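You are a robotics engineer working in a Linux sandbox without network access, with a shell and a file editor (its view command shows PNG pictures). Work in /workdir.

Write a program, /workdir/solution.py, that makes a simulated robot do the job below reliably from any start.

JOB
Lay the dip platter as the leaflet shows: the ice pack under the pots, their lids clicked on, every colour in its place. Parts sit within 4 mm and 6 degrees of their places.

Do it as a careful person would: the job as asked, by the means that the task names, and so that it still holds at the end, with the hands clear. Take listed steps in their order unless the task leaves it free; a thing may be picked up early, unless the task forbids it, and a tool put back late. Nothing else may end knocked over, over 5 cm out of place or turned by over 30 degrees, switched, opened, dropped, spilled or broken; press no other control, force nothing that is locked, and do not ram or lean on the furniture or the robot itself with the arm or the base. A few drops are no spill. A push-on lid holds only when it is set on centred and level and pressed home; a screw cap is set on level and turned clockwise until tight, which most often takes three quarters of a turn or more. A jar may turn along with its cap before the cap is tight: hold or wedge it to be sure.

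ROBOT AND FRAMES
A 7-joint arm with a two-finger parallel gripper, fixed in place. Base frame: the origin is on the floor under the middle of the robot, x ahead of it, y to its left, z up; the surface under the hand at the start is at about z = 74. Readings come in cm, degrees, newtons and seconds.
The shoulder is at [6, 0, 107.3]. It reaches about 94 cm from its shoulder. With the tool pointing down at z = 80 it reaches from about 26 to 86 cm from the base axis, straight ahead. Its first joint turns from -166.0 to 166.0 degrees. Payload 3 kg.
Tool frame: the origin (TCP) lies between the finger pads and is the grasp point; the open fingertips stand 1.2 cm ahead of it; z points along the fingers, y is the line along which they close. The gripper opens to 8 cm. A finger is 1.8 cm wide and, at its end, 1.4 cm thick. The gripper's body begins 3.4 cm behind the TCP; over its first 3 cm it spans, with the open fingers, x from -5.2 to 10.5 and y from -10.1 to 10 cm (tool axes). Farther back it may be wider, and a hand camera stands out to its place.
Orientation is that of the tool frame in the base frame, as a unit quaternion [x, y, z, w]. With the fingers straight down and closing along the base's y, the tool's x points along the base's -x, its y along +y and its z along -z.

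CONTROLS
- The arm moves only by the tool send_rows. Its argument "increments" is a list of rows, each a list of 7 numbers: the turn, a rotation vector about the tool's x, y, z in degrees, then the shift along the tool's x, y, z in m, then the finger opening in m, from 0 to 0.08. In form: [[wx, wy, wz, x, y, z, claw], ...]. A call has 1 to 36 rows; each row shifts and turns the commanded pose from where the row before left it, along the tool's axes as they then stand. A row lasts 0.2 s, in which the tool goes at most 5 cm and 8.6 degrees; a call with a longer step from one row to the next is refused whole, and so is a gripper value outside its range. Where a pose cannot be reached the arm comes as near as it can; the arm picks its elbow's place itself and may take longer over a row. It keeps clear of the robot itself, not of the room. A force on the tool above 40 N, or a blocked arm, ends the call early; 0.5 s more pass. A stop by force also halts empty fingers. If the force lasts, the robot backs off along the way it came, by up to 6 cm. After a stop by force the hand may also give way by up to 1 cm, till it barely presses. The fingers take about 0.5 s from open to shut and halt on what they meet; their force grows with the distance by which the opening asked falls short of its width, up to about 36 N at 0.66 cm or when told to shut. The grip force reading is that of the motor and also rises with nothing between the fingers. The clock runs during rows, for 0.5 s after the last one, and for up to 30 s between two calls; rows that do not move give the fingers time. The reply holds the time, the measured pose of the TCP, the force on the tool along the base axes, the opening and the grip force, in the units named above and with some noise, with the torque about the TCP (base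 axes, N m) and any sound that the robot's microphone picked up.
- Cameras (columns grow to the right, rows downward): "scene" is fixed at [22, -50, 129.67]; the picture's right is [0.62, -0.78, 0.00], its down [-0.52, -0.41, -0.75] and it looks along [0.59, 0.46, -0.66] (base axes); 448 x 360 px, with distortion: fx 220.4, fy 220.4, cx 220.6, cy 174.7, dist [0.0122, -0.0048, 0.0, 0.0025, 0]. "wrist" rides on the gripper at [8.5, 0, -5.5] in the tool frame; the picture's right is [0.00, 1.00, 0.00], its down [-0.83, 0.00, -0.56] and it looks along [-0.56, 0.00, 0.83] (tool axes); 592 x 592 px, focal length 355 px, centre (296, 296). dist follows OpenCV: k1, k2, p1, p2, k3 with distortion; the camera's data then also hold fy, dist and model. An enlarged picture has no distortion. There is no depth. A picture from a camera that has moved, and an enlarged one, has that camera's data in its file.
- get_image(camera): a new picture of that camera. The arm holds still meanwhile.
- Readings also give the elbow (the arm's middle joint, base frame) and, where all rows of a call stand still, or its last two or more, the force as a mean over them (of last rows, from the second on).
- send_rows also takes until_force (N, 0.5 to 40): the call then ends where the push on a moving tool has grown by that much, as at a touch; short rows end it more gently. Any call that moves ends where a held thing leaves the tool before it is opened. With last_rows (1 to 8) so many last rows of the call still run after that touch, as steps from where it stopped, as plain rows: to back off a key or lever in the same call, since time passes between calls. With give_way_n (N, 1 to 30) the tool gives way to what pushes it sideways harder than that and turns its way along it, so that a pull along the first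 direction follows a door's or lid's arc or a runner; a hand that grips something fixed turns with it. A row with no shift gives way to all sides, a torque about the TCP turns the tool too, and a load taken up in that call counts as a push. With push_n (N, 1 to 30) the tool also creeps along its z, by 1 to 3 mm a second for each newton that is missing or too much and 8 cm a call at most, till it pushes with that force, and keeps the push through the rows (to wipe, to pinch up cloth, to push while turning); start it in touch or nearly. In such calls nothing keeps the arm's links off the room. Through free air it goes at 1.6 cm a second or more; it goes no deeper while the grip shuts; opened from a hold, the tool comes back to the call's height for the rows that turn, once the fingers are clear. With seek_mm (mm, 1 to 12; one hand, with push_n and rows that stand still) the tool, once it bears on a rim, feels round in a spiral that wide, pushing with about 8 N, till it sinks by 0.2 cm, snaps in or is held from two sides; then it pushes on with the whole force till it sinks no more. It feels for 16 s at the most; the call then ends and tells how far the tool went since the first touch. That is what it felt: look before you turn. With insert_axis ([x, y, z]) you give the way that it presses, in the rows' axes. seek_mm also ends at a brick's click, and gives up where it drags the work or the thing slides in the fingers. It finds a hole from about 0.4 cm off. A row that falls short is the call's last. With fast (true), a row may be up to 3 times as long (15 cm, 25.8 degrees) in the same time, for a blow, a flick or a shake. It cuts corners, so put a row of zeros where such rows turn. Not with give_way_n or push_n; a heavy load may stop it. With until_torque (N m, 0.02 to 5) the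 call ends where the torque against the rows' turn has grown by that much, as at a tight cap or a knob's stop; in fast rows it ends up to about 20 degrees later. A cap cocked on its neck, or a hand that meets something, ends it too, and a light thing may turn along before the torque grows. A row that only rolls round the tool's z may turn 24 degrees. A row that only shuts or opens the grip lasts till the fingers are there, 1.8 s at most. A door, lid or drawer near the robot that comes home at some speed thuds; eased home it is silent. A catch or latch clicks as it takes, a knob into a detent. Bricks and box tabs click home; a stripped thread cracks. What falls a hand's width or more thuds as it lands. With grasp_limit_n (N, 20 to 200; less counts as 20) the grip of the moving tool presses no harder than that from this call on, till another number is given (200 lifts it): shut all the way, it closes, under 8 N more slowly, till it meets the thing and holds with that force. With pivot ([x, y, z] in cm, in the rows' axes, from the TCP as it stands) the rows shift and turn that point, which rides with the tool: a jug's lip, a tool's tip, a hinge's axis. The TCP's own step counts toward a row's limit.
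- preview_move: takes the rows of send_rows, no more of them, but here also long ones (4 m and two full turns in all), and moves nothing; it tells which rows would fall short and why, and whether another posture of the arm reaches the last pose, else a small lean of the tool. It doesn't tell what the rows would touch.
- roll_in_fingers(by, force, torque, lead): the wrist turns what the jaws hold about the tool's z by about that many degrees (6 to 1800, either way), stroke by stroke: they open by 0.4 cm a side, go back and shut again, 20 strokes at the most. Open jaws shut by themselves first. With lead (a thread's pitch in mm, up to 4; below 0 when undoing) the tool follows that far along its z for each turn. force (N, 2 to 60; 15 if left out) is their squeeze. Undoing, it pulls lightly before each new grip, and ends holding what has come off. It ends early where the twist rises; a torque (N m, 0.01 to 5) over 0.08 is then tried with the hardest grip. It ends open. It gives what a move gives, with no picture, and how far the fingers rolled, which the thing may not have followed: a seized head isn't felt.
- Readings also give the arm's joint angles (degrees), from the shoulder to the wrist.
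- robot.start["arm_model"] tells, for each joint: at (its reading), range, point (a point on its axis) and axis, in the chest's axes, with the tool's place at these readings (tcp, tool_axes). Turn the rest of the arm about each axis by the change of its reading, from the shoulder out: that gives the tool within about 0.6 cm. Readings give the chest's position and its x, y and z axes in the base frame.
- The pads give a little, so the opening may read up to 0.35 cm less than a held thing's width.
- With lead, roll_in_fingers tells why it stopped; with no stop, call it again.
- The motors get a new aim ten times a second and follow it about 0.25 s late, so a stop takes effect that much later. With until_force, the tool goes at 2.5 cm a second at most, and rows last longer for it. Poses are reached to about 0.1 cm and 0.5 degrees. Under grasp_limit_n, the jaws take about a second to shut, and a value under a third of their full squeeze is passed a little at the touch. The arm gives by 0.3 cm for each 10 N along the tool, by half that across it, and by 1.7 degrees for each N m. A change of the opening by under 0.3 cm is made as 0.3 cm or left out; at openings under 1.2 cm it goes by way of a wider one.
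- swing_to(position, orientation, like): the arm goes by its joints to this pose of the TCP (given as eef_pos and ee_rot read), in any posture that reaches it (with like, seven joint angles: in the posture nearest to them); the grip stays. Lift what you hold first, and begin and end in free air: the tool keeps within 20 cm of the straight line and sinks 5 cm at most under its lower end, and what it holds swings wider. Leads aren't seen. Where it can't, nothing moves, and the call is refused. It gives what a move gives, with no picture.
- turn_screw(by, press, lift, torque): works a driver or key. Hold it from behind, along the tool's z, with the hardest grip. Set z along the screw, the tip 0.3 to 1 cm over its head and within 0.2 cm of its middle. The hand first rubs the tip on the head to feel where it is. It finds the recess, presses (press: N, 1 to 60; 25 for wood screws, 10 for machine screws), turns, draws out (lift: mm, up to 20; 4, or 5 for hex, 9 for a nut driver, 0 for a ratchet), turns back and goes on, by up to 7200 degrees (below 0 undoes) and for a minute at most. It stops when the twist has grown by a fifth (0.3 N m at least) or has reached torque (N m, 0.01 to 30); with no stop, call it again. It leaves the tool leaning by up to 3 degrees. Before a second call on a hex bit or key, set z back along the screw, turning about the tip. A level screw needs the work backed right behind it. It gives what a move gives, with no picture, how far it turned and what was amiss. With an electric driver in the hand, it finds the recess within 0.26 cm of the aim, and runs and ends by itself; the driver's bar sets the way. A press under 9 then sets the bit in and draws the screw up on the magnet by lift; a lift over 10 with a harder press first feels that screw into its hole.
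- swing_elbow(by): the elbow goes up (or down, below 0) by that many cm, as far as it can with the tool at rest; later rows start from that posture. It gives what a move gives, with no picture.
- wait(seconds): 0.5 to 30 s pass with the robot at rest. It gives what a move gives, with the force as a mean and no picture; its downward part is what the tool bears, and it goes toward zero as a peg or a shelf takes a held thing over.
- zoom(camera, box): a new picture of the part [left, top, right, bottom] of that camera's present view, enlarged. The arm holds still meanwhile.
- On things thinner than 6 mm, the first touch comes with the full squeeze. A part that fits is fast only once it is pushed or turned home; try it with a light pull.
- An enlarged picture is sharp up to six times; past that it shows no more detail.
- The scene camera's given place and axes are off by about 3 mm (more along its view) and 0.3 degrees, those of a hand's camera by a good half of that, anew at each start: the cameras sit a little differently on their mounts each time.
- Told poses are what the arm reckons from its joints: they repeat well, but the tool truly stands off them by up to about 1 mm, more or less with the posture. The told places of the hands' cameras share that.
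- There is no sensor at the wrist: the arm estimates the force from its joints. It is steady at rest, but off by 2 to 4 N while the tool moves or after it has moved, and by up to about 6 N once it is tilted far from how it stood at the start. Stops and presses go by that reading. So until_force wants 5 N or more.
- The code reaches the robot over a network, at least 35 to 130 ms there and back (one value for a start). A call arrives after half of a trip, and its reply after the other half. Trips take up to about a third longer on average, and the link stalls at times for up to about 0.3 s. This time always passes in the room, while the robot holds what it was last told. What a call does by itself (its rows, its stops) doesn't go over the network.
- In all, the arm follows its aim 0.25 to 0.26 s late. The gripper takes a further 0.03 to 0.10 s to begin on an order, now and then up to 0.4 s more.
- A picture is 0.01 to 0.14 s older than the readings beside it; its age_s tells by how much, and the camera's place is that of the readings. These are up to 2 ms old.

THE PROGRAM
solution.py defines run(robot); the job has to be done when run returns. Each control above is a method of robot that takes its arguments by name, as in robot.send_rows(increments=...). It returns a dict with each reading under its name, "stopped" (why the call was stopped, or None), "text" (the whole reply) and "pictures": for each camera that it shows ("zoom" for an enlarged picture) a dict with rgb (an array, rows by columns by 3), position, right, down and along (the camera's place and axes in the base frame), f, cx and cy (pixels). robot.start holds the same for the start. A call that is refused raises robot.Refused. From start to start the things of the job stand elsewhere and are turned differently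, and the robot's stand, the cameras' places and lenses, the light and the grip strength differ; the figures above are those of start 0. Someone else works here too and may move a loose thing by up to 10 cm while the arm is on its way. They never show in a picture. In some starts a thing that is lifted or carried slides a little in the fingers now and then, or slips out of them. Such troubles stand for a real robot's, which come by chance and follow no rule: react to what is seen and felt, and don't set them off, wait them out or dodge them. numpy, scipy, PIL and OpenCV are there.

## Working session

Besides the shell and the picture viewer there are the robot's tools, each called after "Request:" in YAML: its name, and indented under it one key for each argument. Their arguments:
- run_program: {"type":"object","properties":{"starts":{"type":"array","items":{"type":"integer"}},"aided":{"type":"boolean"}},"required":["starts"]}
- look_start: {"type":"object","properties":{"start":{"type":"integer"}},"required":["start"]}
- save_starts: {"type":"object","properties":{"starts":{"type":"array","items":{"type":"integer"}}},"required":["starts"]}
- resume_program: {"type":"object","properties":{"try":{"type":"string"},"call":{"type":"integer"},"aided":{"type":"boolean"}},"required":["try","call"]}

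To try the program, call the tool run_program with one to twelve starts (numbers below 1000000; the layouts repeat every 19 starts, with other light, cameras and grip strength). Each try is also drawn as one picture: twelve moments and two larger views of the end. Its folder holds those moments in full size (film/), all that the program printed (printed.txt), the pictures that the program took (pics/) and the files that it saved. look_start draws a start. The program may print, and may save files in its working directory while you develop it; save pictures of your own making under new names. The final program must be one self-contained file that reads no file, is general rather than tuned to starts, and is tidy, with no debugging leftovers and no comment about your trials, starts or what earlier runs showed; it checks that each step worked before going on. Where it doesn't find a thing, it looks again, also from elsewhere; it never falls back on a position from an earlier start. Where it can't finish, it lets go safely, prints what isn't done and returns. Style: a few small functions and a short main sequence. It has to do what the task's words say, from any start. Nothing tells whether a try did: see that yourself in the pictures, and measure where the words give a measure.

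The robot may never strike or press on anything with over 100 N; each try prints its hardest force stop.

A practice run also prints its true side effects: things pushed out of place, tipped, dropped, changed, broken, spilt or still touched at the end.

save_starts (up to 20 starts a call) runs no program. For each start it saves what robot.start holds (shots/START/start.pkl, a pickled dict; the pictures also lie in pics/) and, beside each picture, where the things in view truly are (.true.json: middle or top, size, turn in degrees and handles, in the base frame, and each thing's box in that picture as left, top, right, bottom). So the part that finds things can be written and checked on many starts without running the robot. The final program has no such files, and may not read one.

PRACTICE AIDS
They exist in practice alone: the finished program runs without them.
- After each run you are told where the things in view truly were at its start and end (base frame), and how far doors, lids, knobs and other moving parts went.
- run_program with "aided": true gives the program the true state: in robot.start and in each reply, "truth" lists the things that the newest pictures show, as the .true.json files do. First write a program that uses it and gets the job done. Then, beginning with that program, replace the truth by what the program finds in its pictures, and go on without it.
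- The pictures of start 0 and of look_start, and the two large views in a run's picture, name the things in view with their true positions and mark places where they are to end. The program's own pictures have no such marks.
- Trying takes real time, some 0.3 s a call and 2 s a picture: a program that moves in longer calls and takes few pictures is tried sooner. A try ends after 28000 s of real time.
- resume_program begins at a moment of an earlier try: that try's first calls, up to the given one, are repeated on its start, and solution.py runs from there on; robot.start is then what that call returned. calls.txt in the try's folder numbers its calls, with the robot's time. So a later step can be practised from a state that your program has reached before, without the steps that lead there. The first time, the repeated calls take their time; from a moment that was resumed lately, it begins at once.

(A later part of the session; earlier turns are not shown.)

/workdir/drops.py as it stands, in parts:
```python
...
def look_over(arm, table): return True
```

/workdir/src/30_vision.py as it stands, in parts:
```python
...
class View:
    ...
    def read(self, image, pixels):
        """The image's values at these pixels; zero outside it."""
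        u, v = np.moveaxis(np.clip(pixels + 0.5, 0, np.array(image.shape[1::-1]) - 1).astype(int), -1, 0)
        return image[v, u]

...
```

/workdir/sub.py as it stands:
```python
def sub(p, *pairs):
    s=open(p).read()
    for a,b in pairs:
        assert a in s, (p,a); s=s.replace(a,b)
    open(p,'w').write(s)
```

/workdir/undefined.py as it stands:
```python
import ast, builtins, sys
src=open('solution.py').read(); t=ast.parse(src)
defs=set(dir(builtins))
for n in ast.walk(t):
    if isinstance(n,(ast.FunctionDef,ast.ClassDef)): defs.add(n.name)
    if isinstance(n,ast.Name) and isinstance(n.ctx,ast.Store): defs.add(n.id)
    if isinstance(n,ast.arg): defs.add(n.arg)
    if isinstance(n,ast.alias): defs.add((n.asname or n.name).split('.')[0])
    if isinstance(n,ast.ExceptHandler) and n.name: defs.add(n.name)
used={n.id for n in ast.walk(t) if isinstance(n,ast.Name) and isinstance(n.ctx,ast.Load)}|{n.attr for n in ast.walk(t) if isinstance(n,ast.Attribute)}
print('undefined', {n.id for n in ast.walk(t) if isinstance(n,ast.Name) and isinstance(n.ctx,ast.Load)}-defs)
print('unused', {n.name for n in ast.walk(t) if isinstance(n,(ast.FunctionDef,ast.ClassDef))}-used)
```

```bash
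cd /workdir && sed -n 1080,1360p solution.py
```

```text
@dataclass
class Load:
    """A part and how it is held, or is to be held."""
    part: Thing
    pose: np.ndarray          # in the tool's frame
    width: float
    opening: float
    twin: np.ndarray          # how it is turned at its goal
    spot: np.ndarray = None   # where it is put down, if not in its place
    aside: bool = False       # whether it is only moved out of the way
    cost: float = 0.0
    view: View = None         # how it looked in the fingers at that pose

    @property
    def grasp(self):
        return self.part.pose @ inv(self.pose)

    @property
    def target(self):
        return (self.part.goal if self.spot is None else self.spot) @ self.twin @ inv(self.pose)

    def lowest(self, relief):
        """The target, raised as far as the fingers need to open there."""
        return shifted(self.target, max(0, relief.rise(self.target[None], hand_points(self.width + 0.6))[0, 1] + 0.05) * EZ)


@lru_cache(None)
def grasps_of(part):
    """The tool's poses, in the part's frame, that hold it without hitting it; their widths, drawbacks and offsets."""
    found = []
    for (core, line, width, drawback, offset), angle, side in product(part.kind.grips, np.arange(0, 360, 7.5), (-1, 1)):
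        fingers = turn(angle * line) @ unit(np.cross(line, EX if abs(line[0]) < 0.5 else EY))
        grasp = pose(core - 0.6 * fingers, np.column_stack([np.cross(side * line, fingers), side * line, fingers]))
        points = carry(grasp, hand_points(width + 0.6)[::2])
        if not part.shape.hides(points, points, 0.12).any():
            found.append((grasp, width, drawback - part.kind.grips[0].drawback, offset))
    return [np.array(column) for column in zip(*found)]


def costs_at(tools, relief, openings, slack=0.0):
    """For each pose of the tool, how awkward and how tight it is there; it may stay higher by slack."""
    poses, (openings, slack) = tools.reshape(-1, 4, 4), (np.broadcast_to(each, tools.shape[:-2]).ravel() for each in (openings, slack))
    costs = np.where(openings <= 8, strain(poses), np.inf)
    for opening in np.unique(openings):
        chosen = np.flatnonzero(np.isfinite(costs) & (openings == opening))
        for some in np.array_split(chosen, len(chosen) // 200 + 1):
            excess = relief.rise(poses[some], hand_points(opening)) + 0.08 - slack[some, None]
            costs[some] += TIGHTNESS[(excess < 0).sum(1)] + 8 * np.clip(excess[:, 1] + 1, 0, slack[some])
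    return costs.reshape(tools.shape[:-2])


def spots_for(table, part):
    """Where the part may be put down for a while: the spot, its turns there, how far it may drop, the drawback."""
    station, others, detour = table.boards.pose, table.others(part), DETOUR * (1 + 2 * part.detours)
    seats = [station @ seat for seat in part.kind.seats]
    free = [seat for seat in seats if all(gap(seat, other.pose)[0] > 2 for other in table.others())]
    turns = np.array(ALL_TURNS)
    spots = [(seat, turns[::3] if part.kind.feels else np.array(part.kind.twins), 0, detour) for seat in free]
    bare = np.array([station @ pose(place) for place in grid((-31, -36, 0), (-20, 36, 0), (5, 25, 1))])
    room = np.vstack([radius * circle(24) for radius in np.linspace(0, 5 + np.ptp(part.shape.surface, axis=0).max() / 2, 7)])
    crowded, distance = Relief(station, others).rise(bare, room)[:, -1], norm(bare[:, :2, 3], axis=1)
    spot = bare[np.argmin(norm(bare[:, :2, 3] - part.pose[:2, 3], axis=1) + 100 * crowded + 10 * np.maximum(50 - distance, 0))]
    as_it_is = shifted(part.pose, -top_of(part, part.pose) * (1, 1, 0) - carry(part.pose, part.shape.surface)[:, 2].min() * EZ)
    askew = 9 * (1 - turns[:, 0, 0]) / len(part.kind.twins)
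    for stand, cost in [*zip(part.kind.stands, askew + np.c_[0, 4, 16, 16].T), (as_it_is, 40)]:
        spots.append((spot, turns @ stand, is_thin(part, stand), detour + (detour + 11) * bool(seats) + cost))
    return spots


def top_of(part, at):
    """The point on top of the part's middle, or of its ends by turns, if it lay at this pose."""
    points, ends = carry(at, part.shape.surface), part.kind.ends
    middle = (carry(at, ends[part.strokes % len(ends)]) if ends else points.mean(0))[:2]
    return np.append(middle, points[norm(points[:, :2] - middle, axis=1) < 1.5, 2].max())


def is_thin(part, at):
    """Whether it lies so flat that the fingertips meet the ground before they are well round it."""
    return np.ptp(carry(at, part.shape.surface)[:, 2]) < 1.35


def plan_for(table, part, tool, aside=False, ignore=None, inertia=0.3):
    """The best grasp that takes the part to its place, or to a free spot if that is much easier; or None.
    inertia is the drawback of turning the tool."""
    grasps, widths, drawbacks, offsets = grasps_of(part)
    twins, relief = np.array(part.kind.twins), table.relief(part, ignore)
    tools = part.pose @ twins[:, None] @ grasps
    plays = list(PLAYS)[not part.misses:]
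    spare = abs(tools[..., 2, :3]) @ (0.9, 0, 0.6) + 0.05 - offsets       # how much higher the pads still catch it
    for slack in is_thin(part, part.pose) * spare, spare:
        picks = np.array([costs_at(tools, relief, widths + play, slack) + PLAYS[play] for play in plays])
        if np.isfinite(picks).any():
            break
    picks += sum(8 * np.exp(-norm(tools - miss, axis=(2, 3)) ** 2) for miss in part.misses)
    picks = (picks + inertia * norm(tools[..., :3, :3] - tool[:3, :3], axis=(2, 3)) + drawbacks).reshape(-1, len(grasps))
    usable = np.flatnonzero(np.isfinite(picks.min(0)))
    best, lowest = None, np.inf
    for spot, turns, drop, cost in [(None, twins, part.kind.drop, 0)] * (not aside) + spots_for(table, part):
        if picks.min() + np.min(cost) < lowest:
            puts = costs_at((part.goal if spot is None else spot) @ turns[:, None] @ grasps[usable], relief, widths[usable] + 0.6, drop)
            puts += np.reshape(cost, (-1, 1))
            totals = picks.min(0)[usable] + puts.min(0)
            k, grasp = totals.argmin(), usable[totals.argmin()]
            play, twin = divmod(picks[:, grasp].argmin(), len(twins))
            if totals[k] < lowest:
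                lowest, opening = totals[k], widths[grasp] + plays[play]
                at = shifted(tools[twin, grasp], np.clip(relief.rise(tools[twin, [grasp]], hand_points(opening))[0, 0], 0, slack[twin, grasp]) * EZ)
                best = Load(part, inv(at) @ part.pose, widths[grasp], opening, turns[puts[:, k].argmin()] @ inv(twins[twin]), spot, aside, lowest)
    return best


def next_load(table, waiting, tool):
    """The plan for an easy one of these parts; if none can be grasped, for a loose one that is in the way; or None."""
    loads = []
    for load in filter(None, (plan_for(table, part, tool) for part in waiting)):
        loads.append(load)
        if load.cost < 10:
            break
    if loads:
        return min(loads, key=lambda load: load.cost)
    for part, other in product(waiting, table.loose):
        if other is not part and not other.laid and gap(part.pose, other.pose)[0] < 16 and plan_for(table, part, tool, ignore=other):
            if load := plan_for(table, other, tool, aside=True):
                return load
    return None


def tips_on(part, relief, tool, stroke):
    """The best pose for the nearly shut fingertips on top of the part and all along the stroke, and its drawback."""
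    top, shifts = top_of(part, part.pose), [0 * EZ, *0.6 * circle(6 * np.any(stroke))]
    choices = list(product(shifts, range(0, 360, 15), (0, -15, 15)))
    tools = np.array([flat(*top + shift, yaw_of(part.pose) + yaw) @ tool_at(0, 0, 0, 0, 0, lean) @ TIPS for shift, yaw, lean in choices])
    costs = costs_at(np.array([tools, pose(stroke * np.ones(3)) @ tools]), relief, 1.0, 0.4).mean(0)
    costs += 0.3 * norm(tools - tool, axis=(1, 2)) + [abs(lean) + 15 * norm(shift) for shift, _, lean in choices]
    return tools[costs.argmin()], costs.min()


def freeing_stroke(table, part, tool):
    """The way to slide a part to where it can be grasped, or else nearest to its place."""
    start, relief, options = part.pose, table.relief(part), []
    for stroke in np.vstack([far * circle(8, yaw_of(table.platter.pose)) for far in (0.7, 1.8, 3.5, 6.5)]):
        path = np.array([shifted(start, share * stroke) for share in np.linspace(0, 1, 12)])
        rises = relief.rise(path, part.shape.surface[::3])[:, 0]
        if rises.max() < max(rises[0], 0) + 0.3 and np.isfinite(tips_on(part, relief, tool, stroke)[1]):
            part.pose = table.at_rest(part, path[-1])[0]
            load = plan_for(table, part, tool)
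            options.append((load.cost + norm(stroke) if load else 1000 + gap(part.pose, part.goal)[0], stroke))
            part.pose = start
    if not options:
        raise Setback("the fingers cannot get at it")
    return min(options, key=lambda option: option[0] + RANDOM.uniform(0, 3 * part.strokes))[1]


# ---------------------------------------------------------------- taking a part

HOVER = 7.0                                       # how far over its work the hand stops to look
SEATING = np.array([0.1, 0.04, 0.1, 1, 1, 1])     # how far off the plan a part may sit in the fingers


def hover_over(arm, table, load):
    """Goes over the part until it shows where it is expected; gives the plan for it as it lies."""
    for inertia in 1, 4, 16, 64:
        over = shifted(load.grasp, HOVER * EZ)
        arm.opening = max(load.opening, 4.0)
        doubtful = load.part.misses or load.part in table.parts["ice"]
        second = [look_at(arm, table, load.part, 26, 50 * bool(load.part.misses))] if doubtful else []
        arm.travel(within_reach(over), table.relief())
        if not table.confirm(load.part, [*second, arm.look()], 0.5):
            raise Setback("it is not where it was")
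        if not (load := plan_for(table, load.part, arm.pose, load.aside, inertia=inertia)):
            raise Setback("no grasp is free")
        if (gap(over, shifted(load.grasp, HOVER * EZ)) < (2.0, 20)).all():
            return load
    raise Setback("it does not keep still")


def pick_up(arm, table, load):
    part, arm.opening = load.part, load.opening
    part.misses.append(load.grasp)
    arm.move_exactly(shifted(load.grasp, 3.0 * EZ))
    deeper = 0.2 * is_thin(part, part.pose)
    if arm.lower(3.0 + deeper, 0.4) > 0.4 + deeper:
        raise Setback("the fingers met something")
    arm.grip(0.0, grasp_limit_n=part.kind.squeeze)
    if not 0.75 * load.width - 0.1 < arm.width < load.width + 0.35:
        arm.grip(load.opening)
        part.doubts.append(part.pose)
        raise Setback("the fingers did not close on it")
    load.pose = shifted(load.pose, (inv(arm.pose) @ load.grasp)[:3, 3] * (1, 0, 1))
    load.view = arm.look()
    arm.load, arm.heard, part.laid, part.pressed = load, "", False, False
    arm.lift(2.5)


def in_hand(load, view, near, spread):
    """The held part's pose in the tool's frame as the view shows it, and how surely."""
    tool = view.hand.pose
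    at, share = fit(Thing(load.part.name, load.part.shape, tool @ near), [view], [], spread, tool)
    return inv(tool) @ at, share


def follow_slide(load, view):
    """Notes it if the part has slid down in the fingers: each of the two pictures has to speak for its own pose."""
    def share(view, at):
        return in_hand(load, view, at, SEATING / 10)[1]

    old, down = in_hand(load, load.view, load.pose, SEATING)[0], unit(-view.hand.pose[2, :3] * (1, 0, 1))
    ways = [down] if down[2] > 0.97 else [down, EZ]
    new = max((shifted(old, far * way) for way in ways for far in np.arange(0.15, 1.5, 0.05)), key=lambda at: share(view, at))
    if min(share(load.view, old) - share(load.view, new), share(view, new) - share(view, old)) > 0.08:
        load.pose, load.view = new @ inv(old) @ load.pose, view
    seen, sure = in_hand(load, view, load.pose, SEATING)
    if sure > 0.78 and not load.part.kind.drop:
        load.pose = seen
    load.part.pose = view.hand.pose @ load.pose


# ---------------------------------------------------------------- putting it down

def find_base(table, part, view):
    """Sees where exactly the thing is that the part belongs in or on; False if it should show and does not."""
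    base, others = part.base, table.others(part.base)
    if edges_in_view(view, base, [view.hand, *others])[-1] < 0.15:
        return True
    spread = (0.2, 0.2, 0.01, 0.01, 0.01, 0.5) if part.kind.clicks else (0.45, 0.45, 0.08, 0.01, 0.01, 1.2)
    at, share = fit(base, [view], others, spread)
    if share > table.SURE:
        base.move_to(at)
    return share > table.SURE


def hook_on(arm, lid, tool):
    """Brings a lid down tilted, draws its low side against the pot and levels it, so that it cannot catch on the rim."""
    way = unit(np.cross(EZ, tool[:3, 1]))
    low = pose(lid.goal[:3, 3] + 2.4 * way)

    def tilted(angle, by=0):
        return shifted(nudged(low, np.r_[0, 0, 0, angle * np.cross(EZ, way)]) @ inv(low) @ tool, by)

    arm.move_exactly(tilted(10, 0.3 * way + 1.3 * EZ))
    arm.lower(1.1, 0.2)
    arm.follow([shifted(arm.aim, -slide * way) for slide in (0.2, 0.4, 0.55)], until_force=6)
    arm.follow([tilted(angle, (arm.aim - tilted(10))[:3, 3]) for angle in (8, 6, 4, 2, 0)], until_force=6)
    arm.follow([shifted(tool, (arm.aim - tool)[2, 3] * EZ)], until_force=6)


def go_in(arm, load, relief, aside):
    """Lowers the held part, gently from where it comes near anything; tells how far short it stopped."""
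    part, tool = load.part, load.lowest(relief)
    if part.kind.clicks and load.spot is None:
        hook_on(arm, part, shifted(tool, aside))
        return arm.lower(max(arm.pose[2, 3] - tool[2, 3], 0) + 0.1, 0.2)
    early = max(relief.rise((tool @ load.pose)[None], part.shape.surface[::3])[0, 3], 0.8) + 0.7
    arm.move_exactly(shifted(tool, aside + early * EZ))
    left = arm.lower(early + 0.1 * np.allclose(tool, load.target))
    if left > part.kind.short and part.kind.feels and (load.spot is None or part.kind.seats):
        left -= arm.feel_in()
    return left


def likely_miss(load, relief, left):
    """A guess at the way in which the held part is off, from how far short it was stopped."""
    at = load.lowest(relief) @ load.pose
    ways = circle(8, yaw_of(at))
    rises = relief.rise(np.array([shifted(at, 0.4 * way) for way in ways]), load.part.shape.surface)[:, 0]
    return ways[np.argmin(abs(rises - left) + RANDOM.uniform(0, 0.4, len(ways)))]


def put_down(arm, table, load):
    """Brings the part into its place or onto its spot, and lets go once it is in."""
    relief, aside = table.relief(load.part), np.zeros(3)
    if load.part.kind.from_front and load.spot is None:
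        arm.travel(shifted(load.target, table.platter.pose[:3, :3] @ (-13, 0, 2.5)), relief, floor=4.8)
    for _ in range(4):
        tool = load.lowest(relief)
        height = max(relief.rise((tool @ load.pose)[None], load.part.shape.surface[::3])[0, 2], 1) + 4.5
        arm.travel(within_reach(shifted(tool, height * EZ)), relief)
        view = arm.look()
        follow_slide(load, view)
        if load.spot is None and not find_base(table, load.part, view):
```

```bash
cd /workdir && sed -n 1360,1630p solution.py
```

```text
        if load.spot is None and not find_base(table, load.part, view):
            raise Setback("its place has moved")
        relief = table.relief(load.part)
        if (left := go_in(arm, load, relief, aside)) < load.part.kind.short:
            return let_go(arm, table, load)
        aside = -0.2 * likely_miss(load, relief, left)
        arm.lift(3)
    raise Setback("it does not go in")


def let_go(arm, table, load):
    arm.load, part = None, load.part
    arm.grip(min(load.width + 0.6, 8.0))
    if load.spot is None:
        part.move_to(part.goal)
    else:
        part.move_to(table.at_rest(part, load.target @ load.pose)[0])
        part.detours += 1
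    arm.lift(HOVER)


def misplacement(part):
    """How far the part is from its place, in cm and in degrees."""
    middle = pose(part.shape.surface.mean(0))
    far, angle = gap(part.pose @ middle, part.goal @ middle)
    return far, np.degrees(norm(part.pose[:3, 2] - part.goal[:3, 2])) if len(part.kind.twins) in (1, len(ALL_TURNS)) else angle


def in_place(part):
    """A loose part has to lie close to its place; the others are held there once they are in."""
    far, angle = misplacement(part)
    if part.kind.room:
        return far < part.kind.room + 0.025 * part.nudges and angle < 5
    return far < 0.48 * (1 + part.laid) and angle < 5 * (1 + part.laid)


def look_at(arm, table, part, distance, heading):
    return look_from(arm, table, carry(inv(table.boards.pose), top_of(part, part.pose)) * (1, 1, 0) + 2 * EZ, distance, -10, heading)


def check(arm, table, part):
    """Sees how the part lies that is under the hand; a divider shows only its edge from there."""
    views = [arm.look()]
    if part in table.parts["dividers"]:
        views.append(look_at(arm, table, part, 21, 50))
    if not (table.confirm(part, views, 0.25) or table.confirm(part, views, 0.6)):
        raise Setback("it is not where it was put")
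    if misplacement(part)[0] < 3:
        find_base(table, part, views[0])


# ---------------------------------------------------------------- pressing it home

def hover_tips(arm, table, part, stroke=0):
    """Brings the nearly shut fingertips over the part; gives the point on it that they aim at."""
    tool, _ = tips_on(part, table.relief(part), arm.pose, stroke)
    arm.opening = 1.0
    arm.travel(shifted(tool, HOVER * EZ), table.relief())
    return (tool @ inv(TIPS))[:3, 3]


def touch(arm, point, early=0.8):
    """Sets the fingertips on the point, going gently from so far over it; tells how far over it they touch."""
    arm.move_exactly(pose(point + (0.1 + early) * EZ, arm.aim[:3, :3]) @ TIPS)
    return arm.lower(early + 0.8, 0.2) - 0.8


def rub(arm, stops):
    """Draws the fingertips through these offsets while they press down lightly, as far as that goes easily."""
    pressing = shifted(arm.aim, -0.13 * EZ)
    arm.follow([pressing] * 2)
    for stop in stops:
        arm.follow([shifted(pressing, shift) for shift in np.linspace((arm.aim - pressing)[:3, 3], stop, 5)[1:]], until_force=8)


def press_on(arm, table, lid):
    """Presses the lid with the fingertips until it clicks."""
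    top, idle, lid.pressed = hover_tips(arm, table, lid), arm.force[2], True
    touch(arm, top)
    for _ in range(10):
        if "snap" in arm.heard or arm.force[2] - idle > 29:
            break
        arm.follow([shifted(arm.aim, -0.25 * EZ)])
    arm.lift(HOVER)
    if "snap" not in arm.heard:
        raise Setback("it did not click on")


def lies_flat(arm, table, pack):
    """Feels whether the ice pack lies on the floor of its bed; if not, rubs it to and fro so that it falls off its ledge."""
    hover_tips(arm, table, pack)
    flat_down = touch(arm, top_of(pack, pack.goal), 2.5) < 0.33
    if not flat_down:
        rub(arm, (pack.goal - pack.pose)[:3, 3] * (0.7, 0.7, 0) + 0.6 * np.array([EX, -EX, EY, -EY]) @ pack.goal[:3, :3].T)
        pack.pose = pack.goal
    arm.lift(HOVER)
    return flat_down


def inspect(arm, table, part):
    """Takes a close look at a part that is about in its place; tells whether it is."""
    hover_tips(arm, table, part)
    check(arm, table, part)
    return in_place(part)


def draw_home(arm, table, part):
    """Draws a part that lies loose in its compartment to the middle, with the fingertips on top of it."""
    if not inspect(arm, table, part):
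        part.nudges += 1
        length = np.ptp(part.shape.surface, axis=0)
        arms = np.outer((0, -0.35, 0.35), length * (length == length.max()))
        strokes = carry(part.goal, arms + part.shape.surface.mean(0)) - carry(part.pose, arms + part.shape.surface.mean(0))
        k = np.argmax(norm(strokes, axis=1) - (0, 0.12, 0.12))
        stroke = (strokes[k] + part.kind.rolls * part.pose[:3, 1] * (strokes[k] @ part.pose[:3, 1])) * (1, 1, 0)
        touch(arm, top_of(part, part.pose) + part.pose[:3, :3] @ arms[k] - stroke / 4)
        rub(arm, [stroke + 0.06 * unit(stroke)])
        arm.lift(HOVER)
        part.pose = nudged(part.pose, between(part.pose, part.goal) / 2)
        check(arm, table, part)


def dislodge(arm, table, part):
    """Draws a part that cannot be grasped where it lies some way along, with the fingertips on top of it."""
    stroke = freeing_stroke(table, part, arm.pose)
    touch(arm, hover_tips(arm, table, part, stroke), 1.5)
    arm.follow([shifted(arm.aim, share * stroke) for share in np.linspace(0, 1, 20)], push_n=8)
    arm.lift(HOVER)
    part.pose, part.strokes = shifted(part.pose, stroke), part.strokes + 1
    raise Setback("no grasp was free, so it was drawn aside")


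# ---------------------------------------------------------------- the job

def put_aside(arm, table, load):
    """Puts what the hand holds on the handiest free spot."""
    options, relief = [], table.relief(load.part)
    for spot, turns, slack, cost in spots_for(table, load.part):
        costs = cost + costs_at(spot @ turns @ inv(load.pose), relief, load.width + 0.6, slack)
        options.append((costs.min(), spot, turns[costs.argmin()]))
    _, load.spot, load.twin = min(options, key=lambda option: option[0])
    put_down(arm, table, load)


def find_again(arm, table, part):
    """Looks for the part all over the table, and then from near, from two sides; gives the views."""
    near = []
    for _ in range(3):
        views = survey(arm, table, [part], near)
        near = [look_at(arm, table, part, 22, heading) for heading in (-30, 40)]
        if table.confirm(part, near, 0.5):
            return views
        part.doubts.append(part.pose)
    raise Setback("it is lost")


def find_gone(arm, table, things):
    if things:
        with suppress(Setback):
            survey(arm, table, things)


def recover(arm, table, part):
    """Frees the hand and sees where the part, its place and their neighbours are now."""
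    for _ in range(3):
        with suppress(Setback):
            if arm.load:
                put_aside(arm, table, arm.load)
            arm.grip(min(arm.width + 0.4, 8.0))
            if arm.pose[2, 3] < table.boards.pose[2, 3] + 20:
                arm.lift(HOVER)
            return find_gone(arm, table, table.refresh(find_again(arm, table, part), part))
    raise Setback(f"the {part.name} {'could not be put down' if arm.load else 'is lost'}")


def carry_over(arm, table, load):
    load = hover_over(arm, table, load)
    pick_up(arm, table, load)
    put_down(arm, table, load)
    check(arm, table, load.part)


def bring_home(arm, table, part):
    """Does what is left to do for a part that lies in its place, or nearly."""
    if part.kind.clicks:
        press_on(arm, table, part)
    elif part in table.parts["ice"] and not lies_flat(arm, table, part):
        return check(arm, table, part)
    elif not in_place(part):
        draw_home(arm, table, part)
    part.laid = in_place(part)


def is_done(table, part):
    """The ice pack is out of sight and out of reach once the holder is on."""
    return part.laid and (in_place(part) or part in table.parts["ice"] and table.parts["holder"][0].laid)


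def is_nearly_home(part):
    reach = max(0.6 * part.kind.drop, 0.75 if part.kind.room and part.nudges < 2 else 0)
    return misplacement(part)[0] < reach or in_place(part) and not part.pressed


def is_astray(table, part):
    """Whether it lies on the platter where it does not belong, in the way of the others."""
    return (abs(carry(inv(table.platter.pose), top_of(part, part.pose))[:2]) < (10, 14)).all() and not is_nearly_home(part)


def lay_all(arm, table, parts):
    """Lays the parts of one step, and sets right what goes wrong on the way."""
    for _ in range(4 * len(parts) + 12):
        if not (waiting := [part for part in parts if not is_done(table, part)]):
            return
        waiting = [part for part in waiting if is_astray(table, part)] or waiting
        part = min(waiting, key=lambda part: misplacement(part)[0])
        try:
            if is_nearly_home(part):
                bring_home(arm, table, part)
            elif load := next_load(table, waiting, arm.pose):
                part = load.part
                carry_over(arm, table, load)
            else:
                dislodge(arm, table, part)
        except Setback as setback:
            print(f"{part.name}: {setback}")
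            recover(arm, table, part)
    raise Setback(f"the {part.name} could not be laid")


def look_over(arm, table):
    """Looks at the platter from two sides, and closely at what seems out of place; tells whether all is in place."""
    arm.grip(8.0)
    middle = carry(inv(table.boards.pose), table.platter.pose[:3, 3] + 3 * EZ)
    find_gone(arm, table, table.refresh([look_from(arm, table, middle + (0, y, 0), 24, -20) for y in (6, -6)]))
    with suppress(Setback):
        return all(is_done(table, part) or misplacement(part)[0] < 2 and inspect(arm, table, part) for part in table.loose)
    return False


def give_up(arm, table, reason):
    """Sets down what the hand holds, takes the hand clear and tells what is left to do."""
    with suppress(Setback, arm.robot.Refused):
        if arm.load:
            put_aside(arm, table, arm.load)
    with suppress(Setback, arm.robot.Refused):
        if arm.load:
            arm.lower(arm.pose[2, 3] - table.boards.pose[2, 3])
        arm.load = None
        arm.grip(min(arm.width + 1, 8.0))
        arm.lift(HOVER)
    left = [part.name for part in table.loose if not is_done(table, part)]
    print(f"Not finished: {reason}. Not laid: {', '.join(left)}.")


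def run(robot):
    arm, table = Arm(robot), Table()
    try:
        views = find_boards(arm, table)
        table.first_views = survey(arm, table, table.things[1:], views[1:2])
        table.first_finds = [copy(part) for part in table.loose]
        read_leaflet(arm, table)
        for _ in range(3):
            for parts in table.parts.values():
                lay_all(arm, table, parts)
            if look_over(arm, table):
                return print("The platter is laid.")
        raise Setback("parts keep leaving their places")
    except (Setback, robot.Refused) as reason:
        give_up(arm, table, reason)
```

```bash
cd /workdir && ls runs/034_start103 runs/034_start103/film; ls runs/034_start103/pics | wc -l; head -c 1500 runs/034_start103/calls.txt; grep -n -i -E "thud|heard|stopped|short" runs/034_start103/calls.txt | head -20
```

```text
runs/034_start103:
calls.txt
film
film.png
pics
printed.txt
solution.py

runs/034_start103/film:
00_0s.png
01_50s.png
02_157s.png
03_248s.png
04_506s.png
05_805s.png
06_1197s.png
07_1482s.png
08_2038s.png
09_2561s.png
10_3341s.png
11_3630s.png
750
1 3.0 s send_rows
2 9.7 s send_rows
3 10.8 s wait
4 10.8 s get_image
5 14.2 s send_rows
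6 15.2 s wait
7 15.3 s get_image
8 18.6 s send_rows
9 19.7 s wait
10 19.7 s get_image
11 23.0 s send_rows
12 24.1 s send_rows
13 27.4 s send_rows
14 28.4 s wait
15 28.5 s get_image
16 29.5 s send_rows
17 31.9 s send_rows
18 32.9 s wait
19 33.0 s get_image
20 34.0 s send_rows
21 37.1 s send_rows
22 38.2 s wait
23 38.2 s get_image
24 39.2 s send_rows
25 43.4 s send_rows
26 44.4 s wait
27 44.5 s get_image
28 45.5 s send_rows
29 49.7 s send_rows
30 50.7 s wait
31 50.7 s get_image
32 51.8 s send_rows
33 53.9 s send_rows
34 55.0 s wait
35 55.0 s get_image
36 86.0 s send_rows
37 89.3 s send_rows
38 90.3 s wait
39 90.4 s get_image
40 92.1 s send_rows
41 96.0 s send_rows
42 97.1 s wait
43 97.1 s get_image
44 98.2 s send_rows
45 102.7 s send_rows
46 103.7 s wait
47 103.8 s get_image
48 105.9 s send_rows
49 106.8 s send_rows
50 107.8 s send_rows
51 109.9 s send_rows
52 111.3 s send_rows
53 112.4 s wait
54 112.4 s get_image
55 113.8 s send_rows
56 115.0 s send_rows
57 118.2 s send_rows
58 119.2 s wait
59 119.3 s get_image
60 121.3 s send_rows
61 123.3 s send_rows
62 124.2 s send_rows
63 126.6 s send_rows
64 127.6 s wait
65 127.7 s get_image
66 129.3 s send_rows
67 133.2 s send_rows
68 135.0 s send_rows
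69 135.9 s send_rows
70 136.9 s send_rows
71 140.4 s send_rows
72 142.8 s send_rows
73 144.9 s send_rows
74 147.7 s send_rows
75 148.7 s wait
76 148.8 s get_image
77 151.0 s send_rows
78 151.9 s send_ro
```

```bash
cd /workdir && cat hooks.py | head -80; ls runs/034_start103/pics | head -20; cat runs/034_start103/pics/$(ls runs/034_start103/pics | grep json | sed -n 30p)
```

```text
# ================= DEV HOOKS =================
import pickle as _pk, time as _tm, traceback as _tb
np.set_printoptions(precision=2, suppress=True, linewidth=200)
_D = dict(n=0, truth=[], arm=None, table=None, t0=_tm.time(), calls=0, clock=0)
_LOG = []
def _log(*a): _LOG.append('%3d c%d t%.0f ' % (_D['n'], _D['calls'], _D['clock']) + ' '.join(str(x) for x in a))
def _tname(t): return {'dip spoon':'spoon','white divider':'divider','clear pot lid':'lid','red pepper bundle':'pepper bundle','white radish bundle':'radish bundle','baby corn bundle':'corn bundle','bamboo platter':'platter'}.get(t['name'], t['name'].replace(' dip', ''))
_H = {'platter':4.8,'ice pack':1.8,'pot holder':2.8,'lid':1.4,'spoon':11.2,'divider':2.8}
def _err(thing, at=None):
    at = thing.pose if at is None else at
    c = [t for t in _D['truth'] if _tname(t) == thing.name]
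    if not c or at is None: return ''
    mid = carry(at, (0, 0, _H.get(thing.name, 5.2 if 'pot' in thing.name else 3.45) / 2)); t = min(c, key=lambda t: norm(mid - t['centre']))
    if norm(mid - t['centre']) > 4: return '(true far %s)' % np.array(t['centre'])
    S = _D['table'].boards.pose
    return 'ERR %s yaw %.1f tilt %.0f/%.0f' % ((mid - t['centre']) @ S[:3, :3], (yaw_of(at) - t['yaw'] - 90 + 90) % 180 - 90, np.degrees(np.arccos(min(1, at[2, 2]))), t['tilt'])
def _st(at): return None if at is None else (inv(_D['table'].boards.pose) @ at)[:3, 3]
class _Robot:
    def __init__(s, r): s.r, s.start, s.Refused = r, r.start, r.Refused
    def __getattr__(s, k):
        def call(**kw):
            rep = getattr(s.r, k)(**kw); _D['calls'] += 1; _D['clock'] = rep.get('clock', _D['clock'])
            _D['text'] = rep.get('text', '')
            if k == 'get_image': _D['truth'] = rep.get('truth', [])
            if rep.get('stopped') or rep.get('heard'): _log('   ', k, str(rep.get('stopped'))[:50], rep.get('heard'), 'F', rep.get('wrist_force'), 'w', rep.get('width'), _st(pose(rep['eef_pos'])) if _D['table'].boards.pose is not None else '')
            return rep
        return call
def _wrap(owner, name, after=None, before=None):
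    f = getattr(owner, name) if owner else globals()[name]
    def g(*a, **k):
        if before: before(*a, **k)
        try: r = f(*a, **k)
        except Setback as e:
            _log('  !!', name, e); raise
        if after: after(r, *a, **k)
        return r
    setattr(owner, name, g) if owner else globals().__setitem__(name, g)
def _pic(r, arm):
    _D['n'] += 1; t = _D['table']
    _pk.dump(dict(pic={k: v for k, v in r.items() if k != 'rgb'}, jpg=cv2.imencode('.png', r['rgb'])[1], fix=arm.camera_fix, mount=arm.mount, gain=arm.gain, width=arm.width, truth=_D['truth'],
                  poses=[x.pose for x in t.things], places=[(x.base and t.things.index(x.base), x.place) for x in t.things], load=arm.load and (t.things.index(arm.load.part), arm.load.pose, None)), open('v%03d.pkl' % _D['n'], 'wb'))
_wrap(Arm, 'picture', _pic)
_wrap(Arm, '__init__', lambda r, a, *k: _D.update(arm=a))
_wrap(Table, '__init__', lambda r, t: _D.update(table=t))
_wrap(None, 'judged', lambda r, *a: _D['js'].append(round(float(r[1]), 2)))
_D['js'] = []
def _js(): j = _D['js'][-8:]; _D['js'] = []; return j
_wrap(Table, 'search', lambda r, t, th, v: _log('search', th.name, r, _js(), _st(th.pose), _err(th)))
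_wrap(Table, 'confirm', lambda r, t, th, *a: _log('confirm', th.name, r, _js(), _st(th.pose), _err(th), 'off %.2f %.1f' % tuple(misplacement(th)) if th.base and misplacement(th)[0] < 3 else ''))
_wrap(None, 'plan_for', lambda r, t, p, *a, **k: _log('plan', p.name, *(['NONE'] if r is None else ['PARK' if r.spot is not None else '', 'pick', stance(r.grasp)[3:].round(), 'put', stance(r.target)[3:].round(), 'open %.1f' % r.opening])))
_wrap(None, 'in_hand', lambda r, *a: _D['js'].append(round(float(r[1]), 2)))
_wrap(None, 'follow_slide', lambda r, l, v: _log('  inhand', _js()[-6:], 'SLID %s' % between(_D['was'], l.pose) if l.view is v else '', 'w', _D['arm'].width, _err(l.part)), lambda l, v: _D.update(was=l.pose))
_wrap(None, 'fit', lambda r, *a: _D.update(q=r[1]))
_wrap(None, 'go_in', lambda r, a, l, *k: _log('  go_in', r, 'dz %.2f' % (a.pose - l.target)[2, 3]))
_wrap(None, 'rub', lambda r, a, s: _log('  rub', np.array(s)[-1], _st(a.pose), a.force))
_wrap(Arm, 'feel_in', lambda r, a: _log('  FEEL sank %.2f' % r, _D['text'][:160].replace('\n', ' ')))
_wrap(None, 'check', lambda r, a, t, p: _log('CHECK', p.name, 'off %.2f %.1f' % tuple(misplacement(p))))
_wrap(None, 'find_base', lambda r, t, p, v: _log('  base', r, 'q %.2f' % _D['q'], 'vis %.2f' % edges_in_view(v, p.base, [v.hand, *t.others(p.base)])[-1], _st(p.base.pose), _err(p.base)))
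_wrap(Arm, 'lower', lambda r, a, *k: _log('  lower', k, 'left %.2f' % r, 'F', a.force))
_wrap(Arm, 'move_exactly', lambda r, a, g: gap(a.pose, g)[0] > 0.06 and _log('  exact', between(g, a.pose)))
_wrap(None, 'freeing_stroke', lambda r, t, p, *a: _log('STROKE', p.name, r @ t.boards.pose[:3, :3]))
for _n in ('press_on', 'lies_flat', 'recover', 'survey', 'draw_home', 'look_over', 'put_aside'): _wrap(None, _n, None, (lambda n: lambda *a, **k: _log(n))(_n))
_run = run
for _n in ('pick_up', 'put_down', 'hover_over'): _wrap(None, _n)
def run(robot):
    try: _run(_Robot(robot))
    except Exception: print(_tb.format_exc()[-900:]); _log(_tb.format_exc())
    finally:
        print('pics', _D['n'], 'calls', _D['calls'], 'real %.0f' % (_tm.time() - _D['t0']))
        open('log.txt', 'w').write('\n'.join(_LOG) + '\n')
000_scene.json
000_scene.png
000_wrist.json
000_wrist.png
005_wrist.json
005_wrist.png
009_wrist.json
009_wrist.png
012_wrist.json
012_wrist.png
019_wrist.json
019_wrist.png
023_wrist.json
023_wrist.png
028_wrist.json
028_wrist.png
034_wrist.json
034_wrist.png
039_wrist.json
039_wrist.png
{"position": [30.78, 60.06, 91.89], "right": [-0.7479, 0.6449, -0.1573], "down": [0.5387, 0.7282, 0.4237], "along": [0.3879, 0.2321, -0.892], "f": 355.0, "cx": 296.0, "cy": 296.0, "age_s": 0.044}
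```

```bash
cd /workdir && cat > sheet.py <<'E'
import sys,glob,json,cv2,numpy as np
run=sys.argv[1]; a,b=int(sys.argv[2]),int(sys.argv[3]); size=int(sys.argv[4]) if len(sys.argv)>4 else 256
fs=sorted(glob.glob(f'runs/{run}/pics/*_wrist.png'),key=lambda f:int(f.split('/')[-1].split('_')[0]))
fs=[f for f in fs if a<=int(f.split('/')[-1].split('_')[0])<=b]
ims=[]
for f in fs:
    im=cv2.resize(cv2.imread(f),(size,size),interpolation=cv2.INTER_AREA); cv2.putText(im,f.split('/')[-1][:4],(3,14),0,0.5,(0,0,255),2); ims.append(im)
n=1280//size
while len(ims)%n: ims.append(0*ims[0])
cv2.imwrite('view/m.png',np.vstack([np.hstack(ims[i:i+n]) for i in range(0,len(ims),n)])); print(len(fs))
E
ls runs/034_start103/pics | grep png | tr '\n' ' ' | cut -c1-1500; awk 'NR>280 && NR<440' runs/034_start103/calls.txt | awk '{printf "%s:%s:%s ", $1,$2,substr($4,1,4)}'
```

```text
000_scene.png 000_wrist.png 005_wrist.png 009_wrist.png 012_wrist.png 019_wrist.png 023_wrist.png 028_wrist.png 034_wrist.png 039_wrist.png 044_wrist.png 049_wrist.png 054_wrist.png 060_wrist.png 068_wrist.png 074_wrist.png 081_wrist.png 095_wrist.png 1000_wrist.png 1005_wrist.png 1009_wrist.png 1013_wrist.png 1017_wrist.png 1021_wrist.png 1025_wrist.png 1030_wrist.png 1034_wrist.png 1038_wrist.png 103_wrist.png 1042_wrist.png 1055_wrist.png 1059_wrist.png 1063_wrist.png 1067_wrist.png 1071_wrist.png 1075_wrist.png 1081_wrist.png 1085_wrist.png 1089_wrist.png 108_wrist.png 1093_wrist.png 1097_wrist.png 1101_wrist.png 1105_wrist.png 1109_wrist.png 1114_wrist.png 1118_wrist.png 1122_wrist.png 1126_wrist.png 1130_wrist.png 1134_wrist.png 1139_wrist.png 1143_wrist.png 1148_wrist.png 1152_wrist.png 1156_wrist.png 1160_wrist.png 1164_wrist.png 1168_wrist.png 1173_wrist.png 1177_wrist.png 117_wrist.png 1181_wrist.png 1185_wrist.png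 1189_wrist.png 1193_wrist.png 1198_wrist.png 1202_wrist.png 1209_wrist.png 1213_wrist.png 1217_wrist.png 1221_wrist.png 1225_wrist.png 1229_wrist.png 122_wrist.png 1234_wrist.png 1238_wrist.png 1242_wrist.png 1246_wrist.png 1250_wrist.png 1254_wrist.png 1259_wrist.png 1263_wrist.png 1267_wrist.png 1271_wrist.png 1284_wrist.png 1288_wrist.png 1292_wrist.png 1296_wrist.png 1300_wrist.png 1304_wrist.png 1309_wrist.png 130_wrist.png 1313_wrist.png 1317_wrist.png 1321_wrist.png 1325_wrist.png 1330_wrist.png 1334_wrist.png 1338_wrist.png 1343_wrist.png 1347_wri
281:471.8:send 282:474.2:send 283:475.2:wait 284:475.2:get_ 285:477.0:send 286:479.0:send 287:481.1:send 288:482.1:send 289:483.0:send 290:485.2:send 291:486.0:send 292:486.8:send 293:487.5:send 294:488.2:send 295:490.6:send 296:493.9:send 297:497.4:send 298:498.6:send 299:499.6:wait 300:499.8:get_ 301:503.5:send 302:505.7:send 303:507.1:send 304:508.1:wait 305:508.2:get_ 306:509.6:send 307:511.0:send 308:515.1:send 309:516.2:wait 310:516.2:get_ 311:518.2:send 312:519.1:send 313:520.1:send 314:521.8:send 315:523.0:send 316:524.5:send 317:525.2:send 318:526.2:send 319:527.1:send 320:529.5:send 321:530.5:wait 322:530.6:get_ 323:532.3:send 324:534.5:send 325:536.6:send 326:537.6:send 327:538.5:send 328:540.7:send 329:541.4:send 330:542.2:send 331:542.9:send 332:543.6:send 333:546.0:send 334:550.1:send 335:555.3:send 336:556.3:wait 337:556.4:get_ 338:558.7:send 339:559.6:send 340:560.6:send 341:562.7:send 342:563.7:send 343:564.7:wait 344:564.8:get_ 345:566.1:send 346:567.2:send 347:571.5:send 348:572.7:send 349:574.4:send 350:575.5:wait 351:575.5:get_ 352:577.5:send 353:581.9:send 354:585.0:swin 355:585.9:send 356:592.3:send 357:593.3:wait 358:593.4:get_ 359:595.3:send 360:596.3:send 361:597.3:send 362:600.4:send 363:601.4:send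 364:603.7:send 365:604.6:send 366:607.0:send 367:608.1:send 368:609.2:send 369:615.5:send 370:616.5:wait 371:616.6:get_ 372:617.6:send 373:620.0:send 374:621.0:wait 375:621.0:get_ 376:622.1:send 377:625.2:send 378:626.3:wait 379:626.3:get_ 380:627.4:send 381:631.7:send 382:632.7:wait 383:632.8:get_ 384:633.8:send 385:637.9:send 386:639.0:wait 387:639.0:get_ 388:640.1:send 389:642.2:send 390:643.3:wait 391:643.3:get_ 392:662.4:send 393:663.4:send 394:668.1:send 395:669.2:wait 396:669.2:get_ 397:670.3:send 398:672.6:send 399:673.7:wait 400:673.7:get_ 401:674.8:send 402:677.9:send 403:678.9:wait 404:679.0:get_ 405:680.0:send 406:684.2:send 407:685.2:wait 408:685.3:get_ 409:686.3:send 410:690.5:send 411:691.5:wait 412:691.5:get_ 413:692.6:send 414:694.9:send 415:696.0:wait 416:696.0:get_ 417:724.7:send 418:729.4:send 419:730.5:wait 420:730.5:get_ 421:731.5:send 422:735.3:send 423:736.3:wait 424:736.4:get_ 425:737.3:send 426:738.3:send 427:741.5:send 428:742.5:wait 429:742.5:get_ 430:743.6:send 431:745.9:send 432:747.0:wait 433:747.0:get_ 434:748.1:send 435:751.2:send 436:752.2:wait 437:752.3:get_ 438:753.3:send 439:757.5:send 
```

```bash
cd /workdir && python sheet.py 034_start103 375 470 256
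```

```text
18
```

View /workdir/view/m.png

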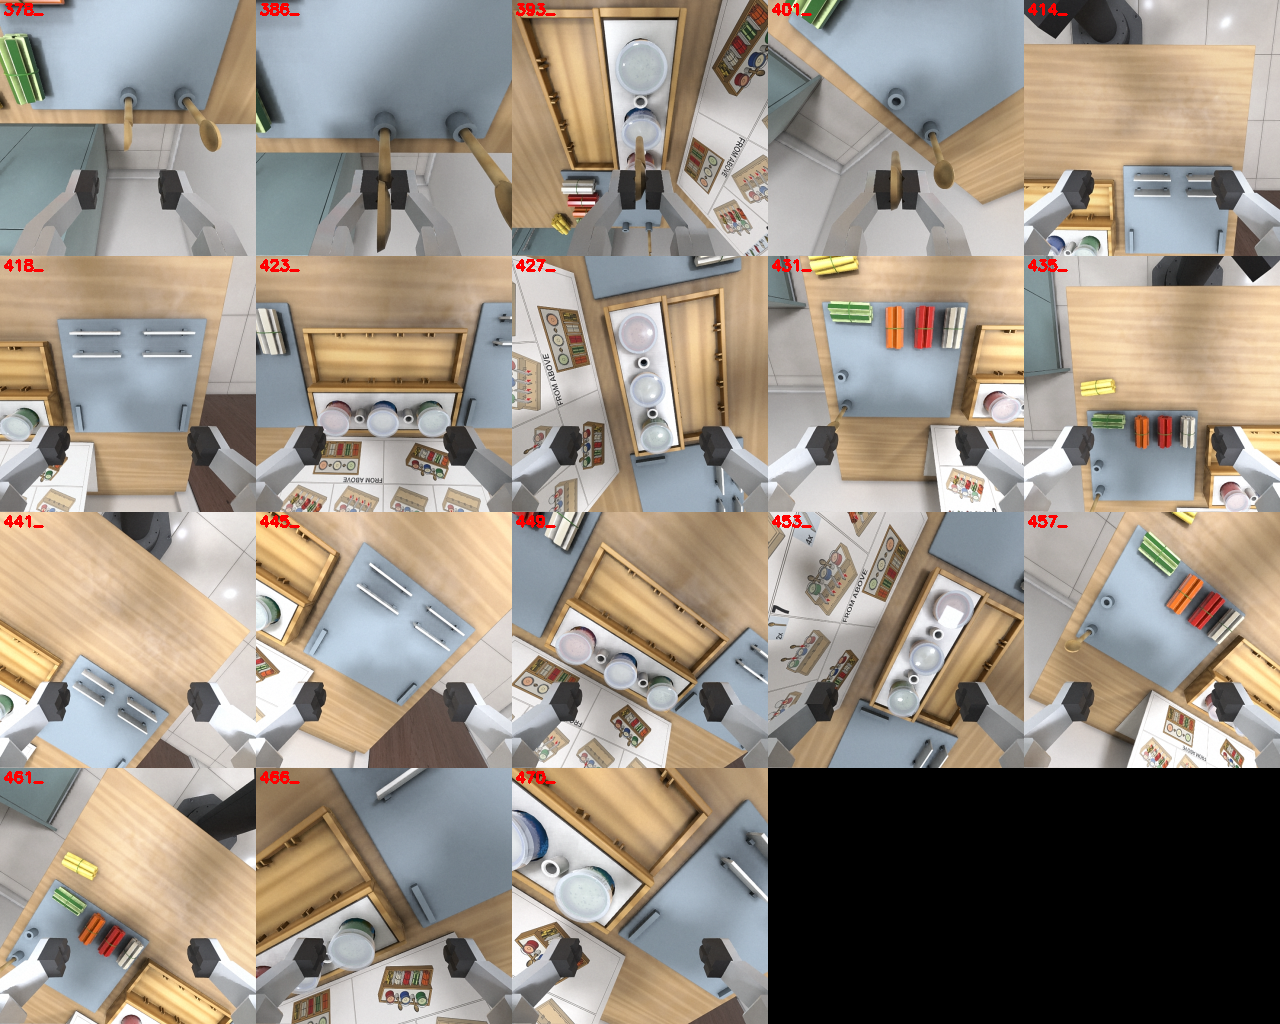

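```bash
cd /workdir && cat drops.py; cat build.sh; ls runs | sed 's/_start/ /' | awk '$1>=26{printf "%s:%d(%d) ", $1,$2,$2%19}'
```

```text
# ---- deliberate drops
_R = np.random.default_rng()
_follow = Arm.follow
def _dfollow(arm, path, **o):
    k = _D.get('count')
    if arm.load and k is not None:
        if k < len(path) and not o:
            _D['count'] = None; part = arm.load.part; part._dropped = getattr(part, '_dropped', 0) + 1
            path = list(path[:k + 2])
            steps = [(between(a, b).reshape(2, 3) @ a[:3, :3]) for a, b in zip([arm.aim, *path], path)]
            rows = [[*sw, *sh / 100, (0 if i < k else min(arm.width + 0.7, 8)) / 100] for i, (sh, sw) in enumerate(steps)]
            arm.note(arm.robot.send_rows(increments=np.array(rows + [[0] * 6 + rows[-1][-1:]] * 2).tolist())); arm.aim = arm.pose
            _log('DROP', part.name, _st(arm.pose @ arm.load.pose))
            part.pose, arm.load = arm.pose @ arm.load.pose, None
            raise Setback('dropped on purpose')
        _D['count'] = k - len(path)
    return _follow(arm, path, **o)
Arm.follow = _dfollow
def _arm_drop(r, arm, table, load):
    if not getattr(load.part, '_dropped', 0) and _R.random() < _DROP.get(load.part.name.split()[-1], 0): _D['count'] = int(_R.integers(0, 34 if load.part.name == 'spoon' else 22))
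_wrap(None, 'pick_up', _arm_drop)
_wrap(None, 'follow_slide', None, lambda *a: _D.update(count=None))
_lay_all, _recover = lay_all, recover
def recover(arm, table, part):
    _D['recs'] = _D.get('recs', 0) + 1
    if _D['recs'] > 9 + 4 * ('bundle' in part.name or part.name == 'divider') or _tm.time() - _D['t0'] > _DROP.get('limit', 6000): raise Setback('too many recoveries')
    _recover(arm, table, part)
_fa = find_again
def find_again(arm, table, part):
    _D['fa'] = _D.get('fa', 0) + 1
    if _D['fa'] > _D['recs'] + 1: raise Setback('cut')
    return _fa(arm, table, part)
def _try(arm, table, parts):
    _D['recs'] = _D['fa'] = 0
    try: _lay_all(arm, table, parts); return True
    except Setback as e:
        _log('FAILED', e); print('FAILED', e)
        if arm.load or parts[0].name in ('ice pack', 'pot holder') or 'pot' in parts[0].name: raise
def lay_all(arm, table, parts):
    if parts[0].name != 'spoon' or not _DROP.get('cycles'): return _try(arm, table, parts)
    for k, part in enumerate(list(parts)):
        for n in range(_DROP['cycles']):
            if _tm.time() - _D['t0'] > _DROP.get('limit', 6000): break
            part._dropped = 0
            if not _try(arm, table, [part]): break
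            _log('RECOVERED', _D['recs'])
            if n + 1 < _DROP['cycles']:
                try: carry_over(arm, table, plan_for(table, part, arm.pose, aside=True)); part.detours = 0; part.misses = []; part.doubts = []
                except Setback: _D['recs'] = _D['fa'] = 0; recover(arm, table, part)
def look_over(arm, table): return True
#!/bin/sh
cd /workdir; cat src/[0-9]*.py > solution.py
[ "$1" = dev ] && cat hooks.py >> solution.py
[ -n "$2" ] && { echo "_DROP = dict($2)" >> solution.py; cat drops.py >> solution.py; }
python undefined.py; wc -l solution.py
026:47(9) 026:50(12) 026:51(13) 026:53(15) 027:54(16) 027:55(17) 027:56(18) 027:57(0) 028:54(16) 029:54(16) 029:55(17) 030:58(1) 030:63(6) 030:84(8) 030:86(10) 031:58(1) 031:63(6) 032:59(2) 032:60(3) 032:61(4) 032:62(5) 033:64(7) 033:66(9) 033:68(11) 033:69(12) 034:100(5) 034:101(6) 034:102(7) 034:103(8) 
```

```bash
cd /workdir && python - <<'E'
exec(open('sub.py').read())
sub('drops.py',("def look_over(arm, table): return True","if len(_DROP) > 1:\n    def look_over(arm, table): return True"))
E
./build.sh dev "limit=2400"
```

```text
undefined set()
unused {'__init__', '__getattr__'}
1753 solution.py
```

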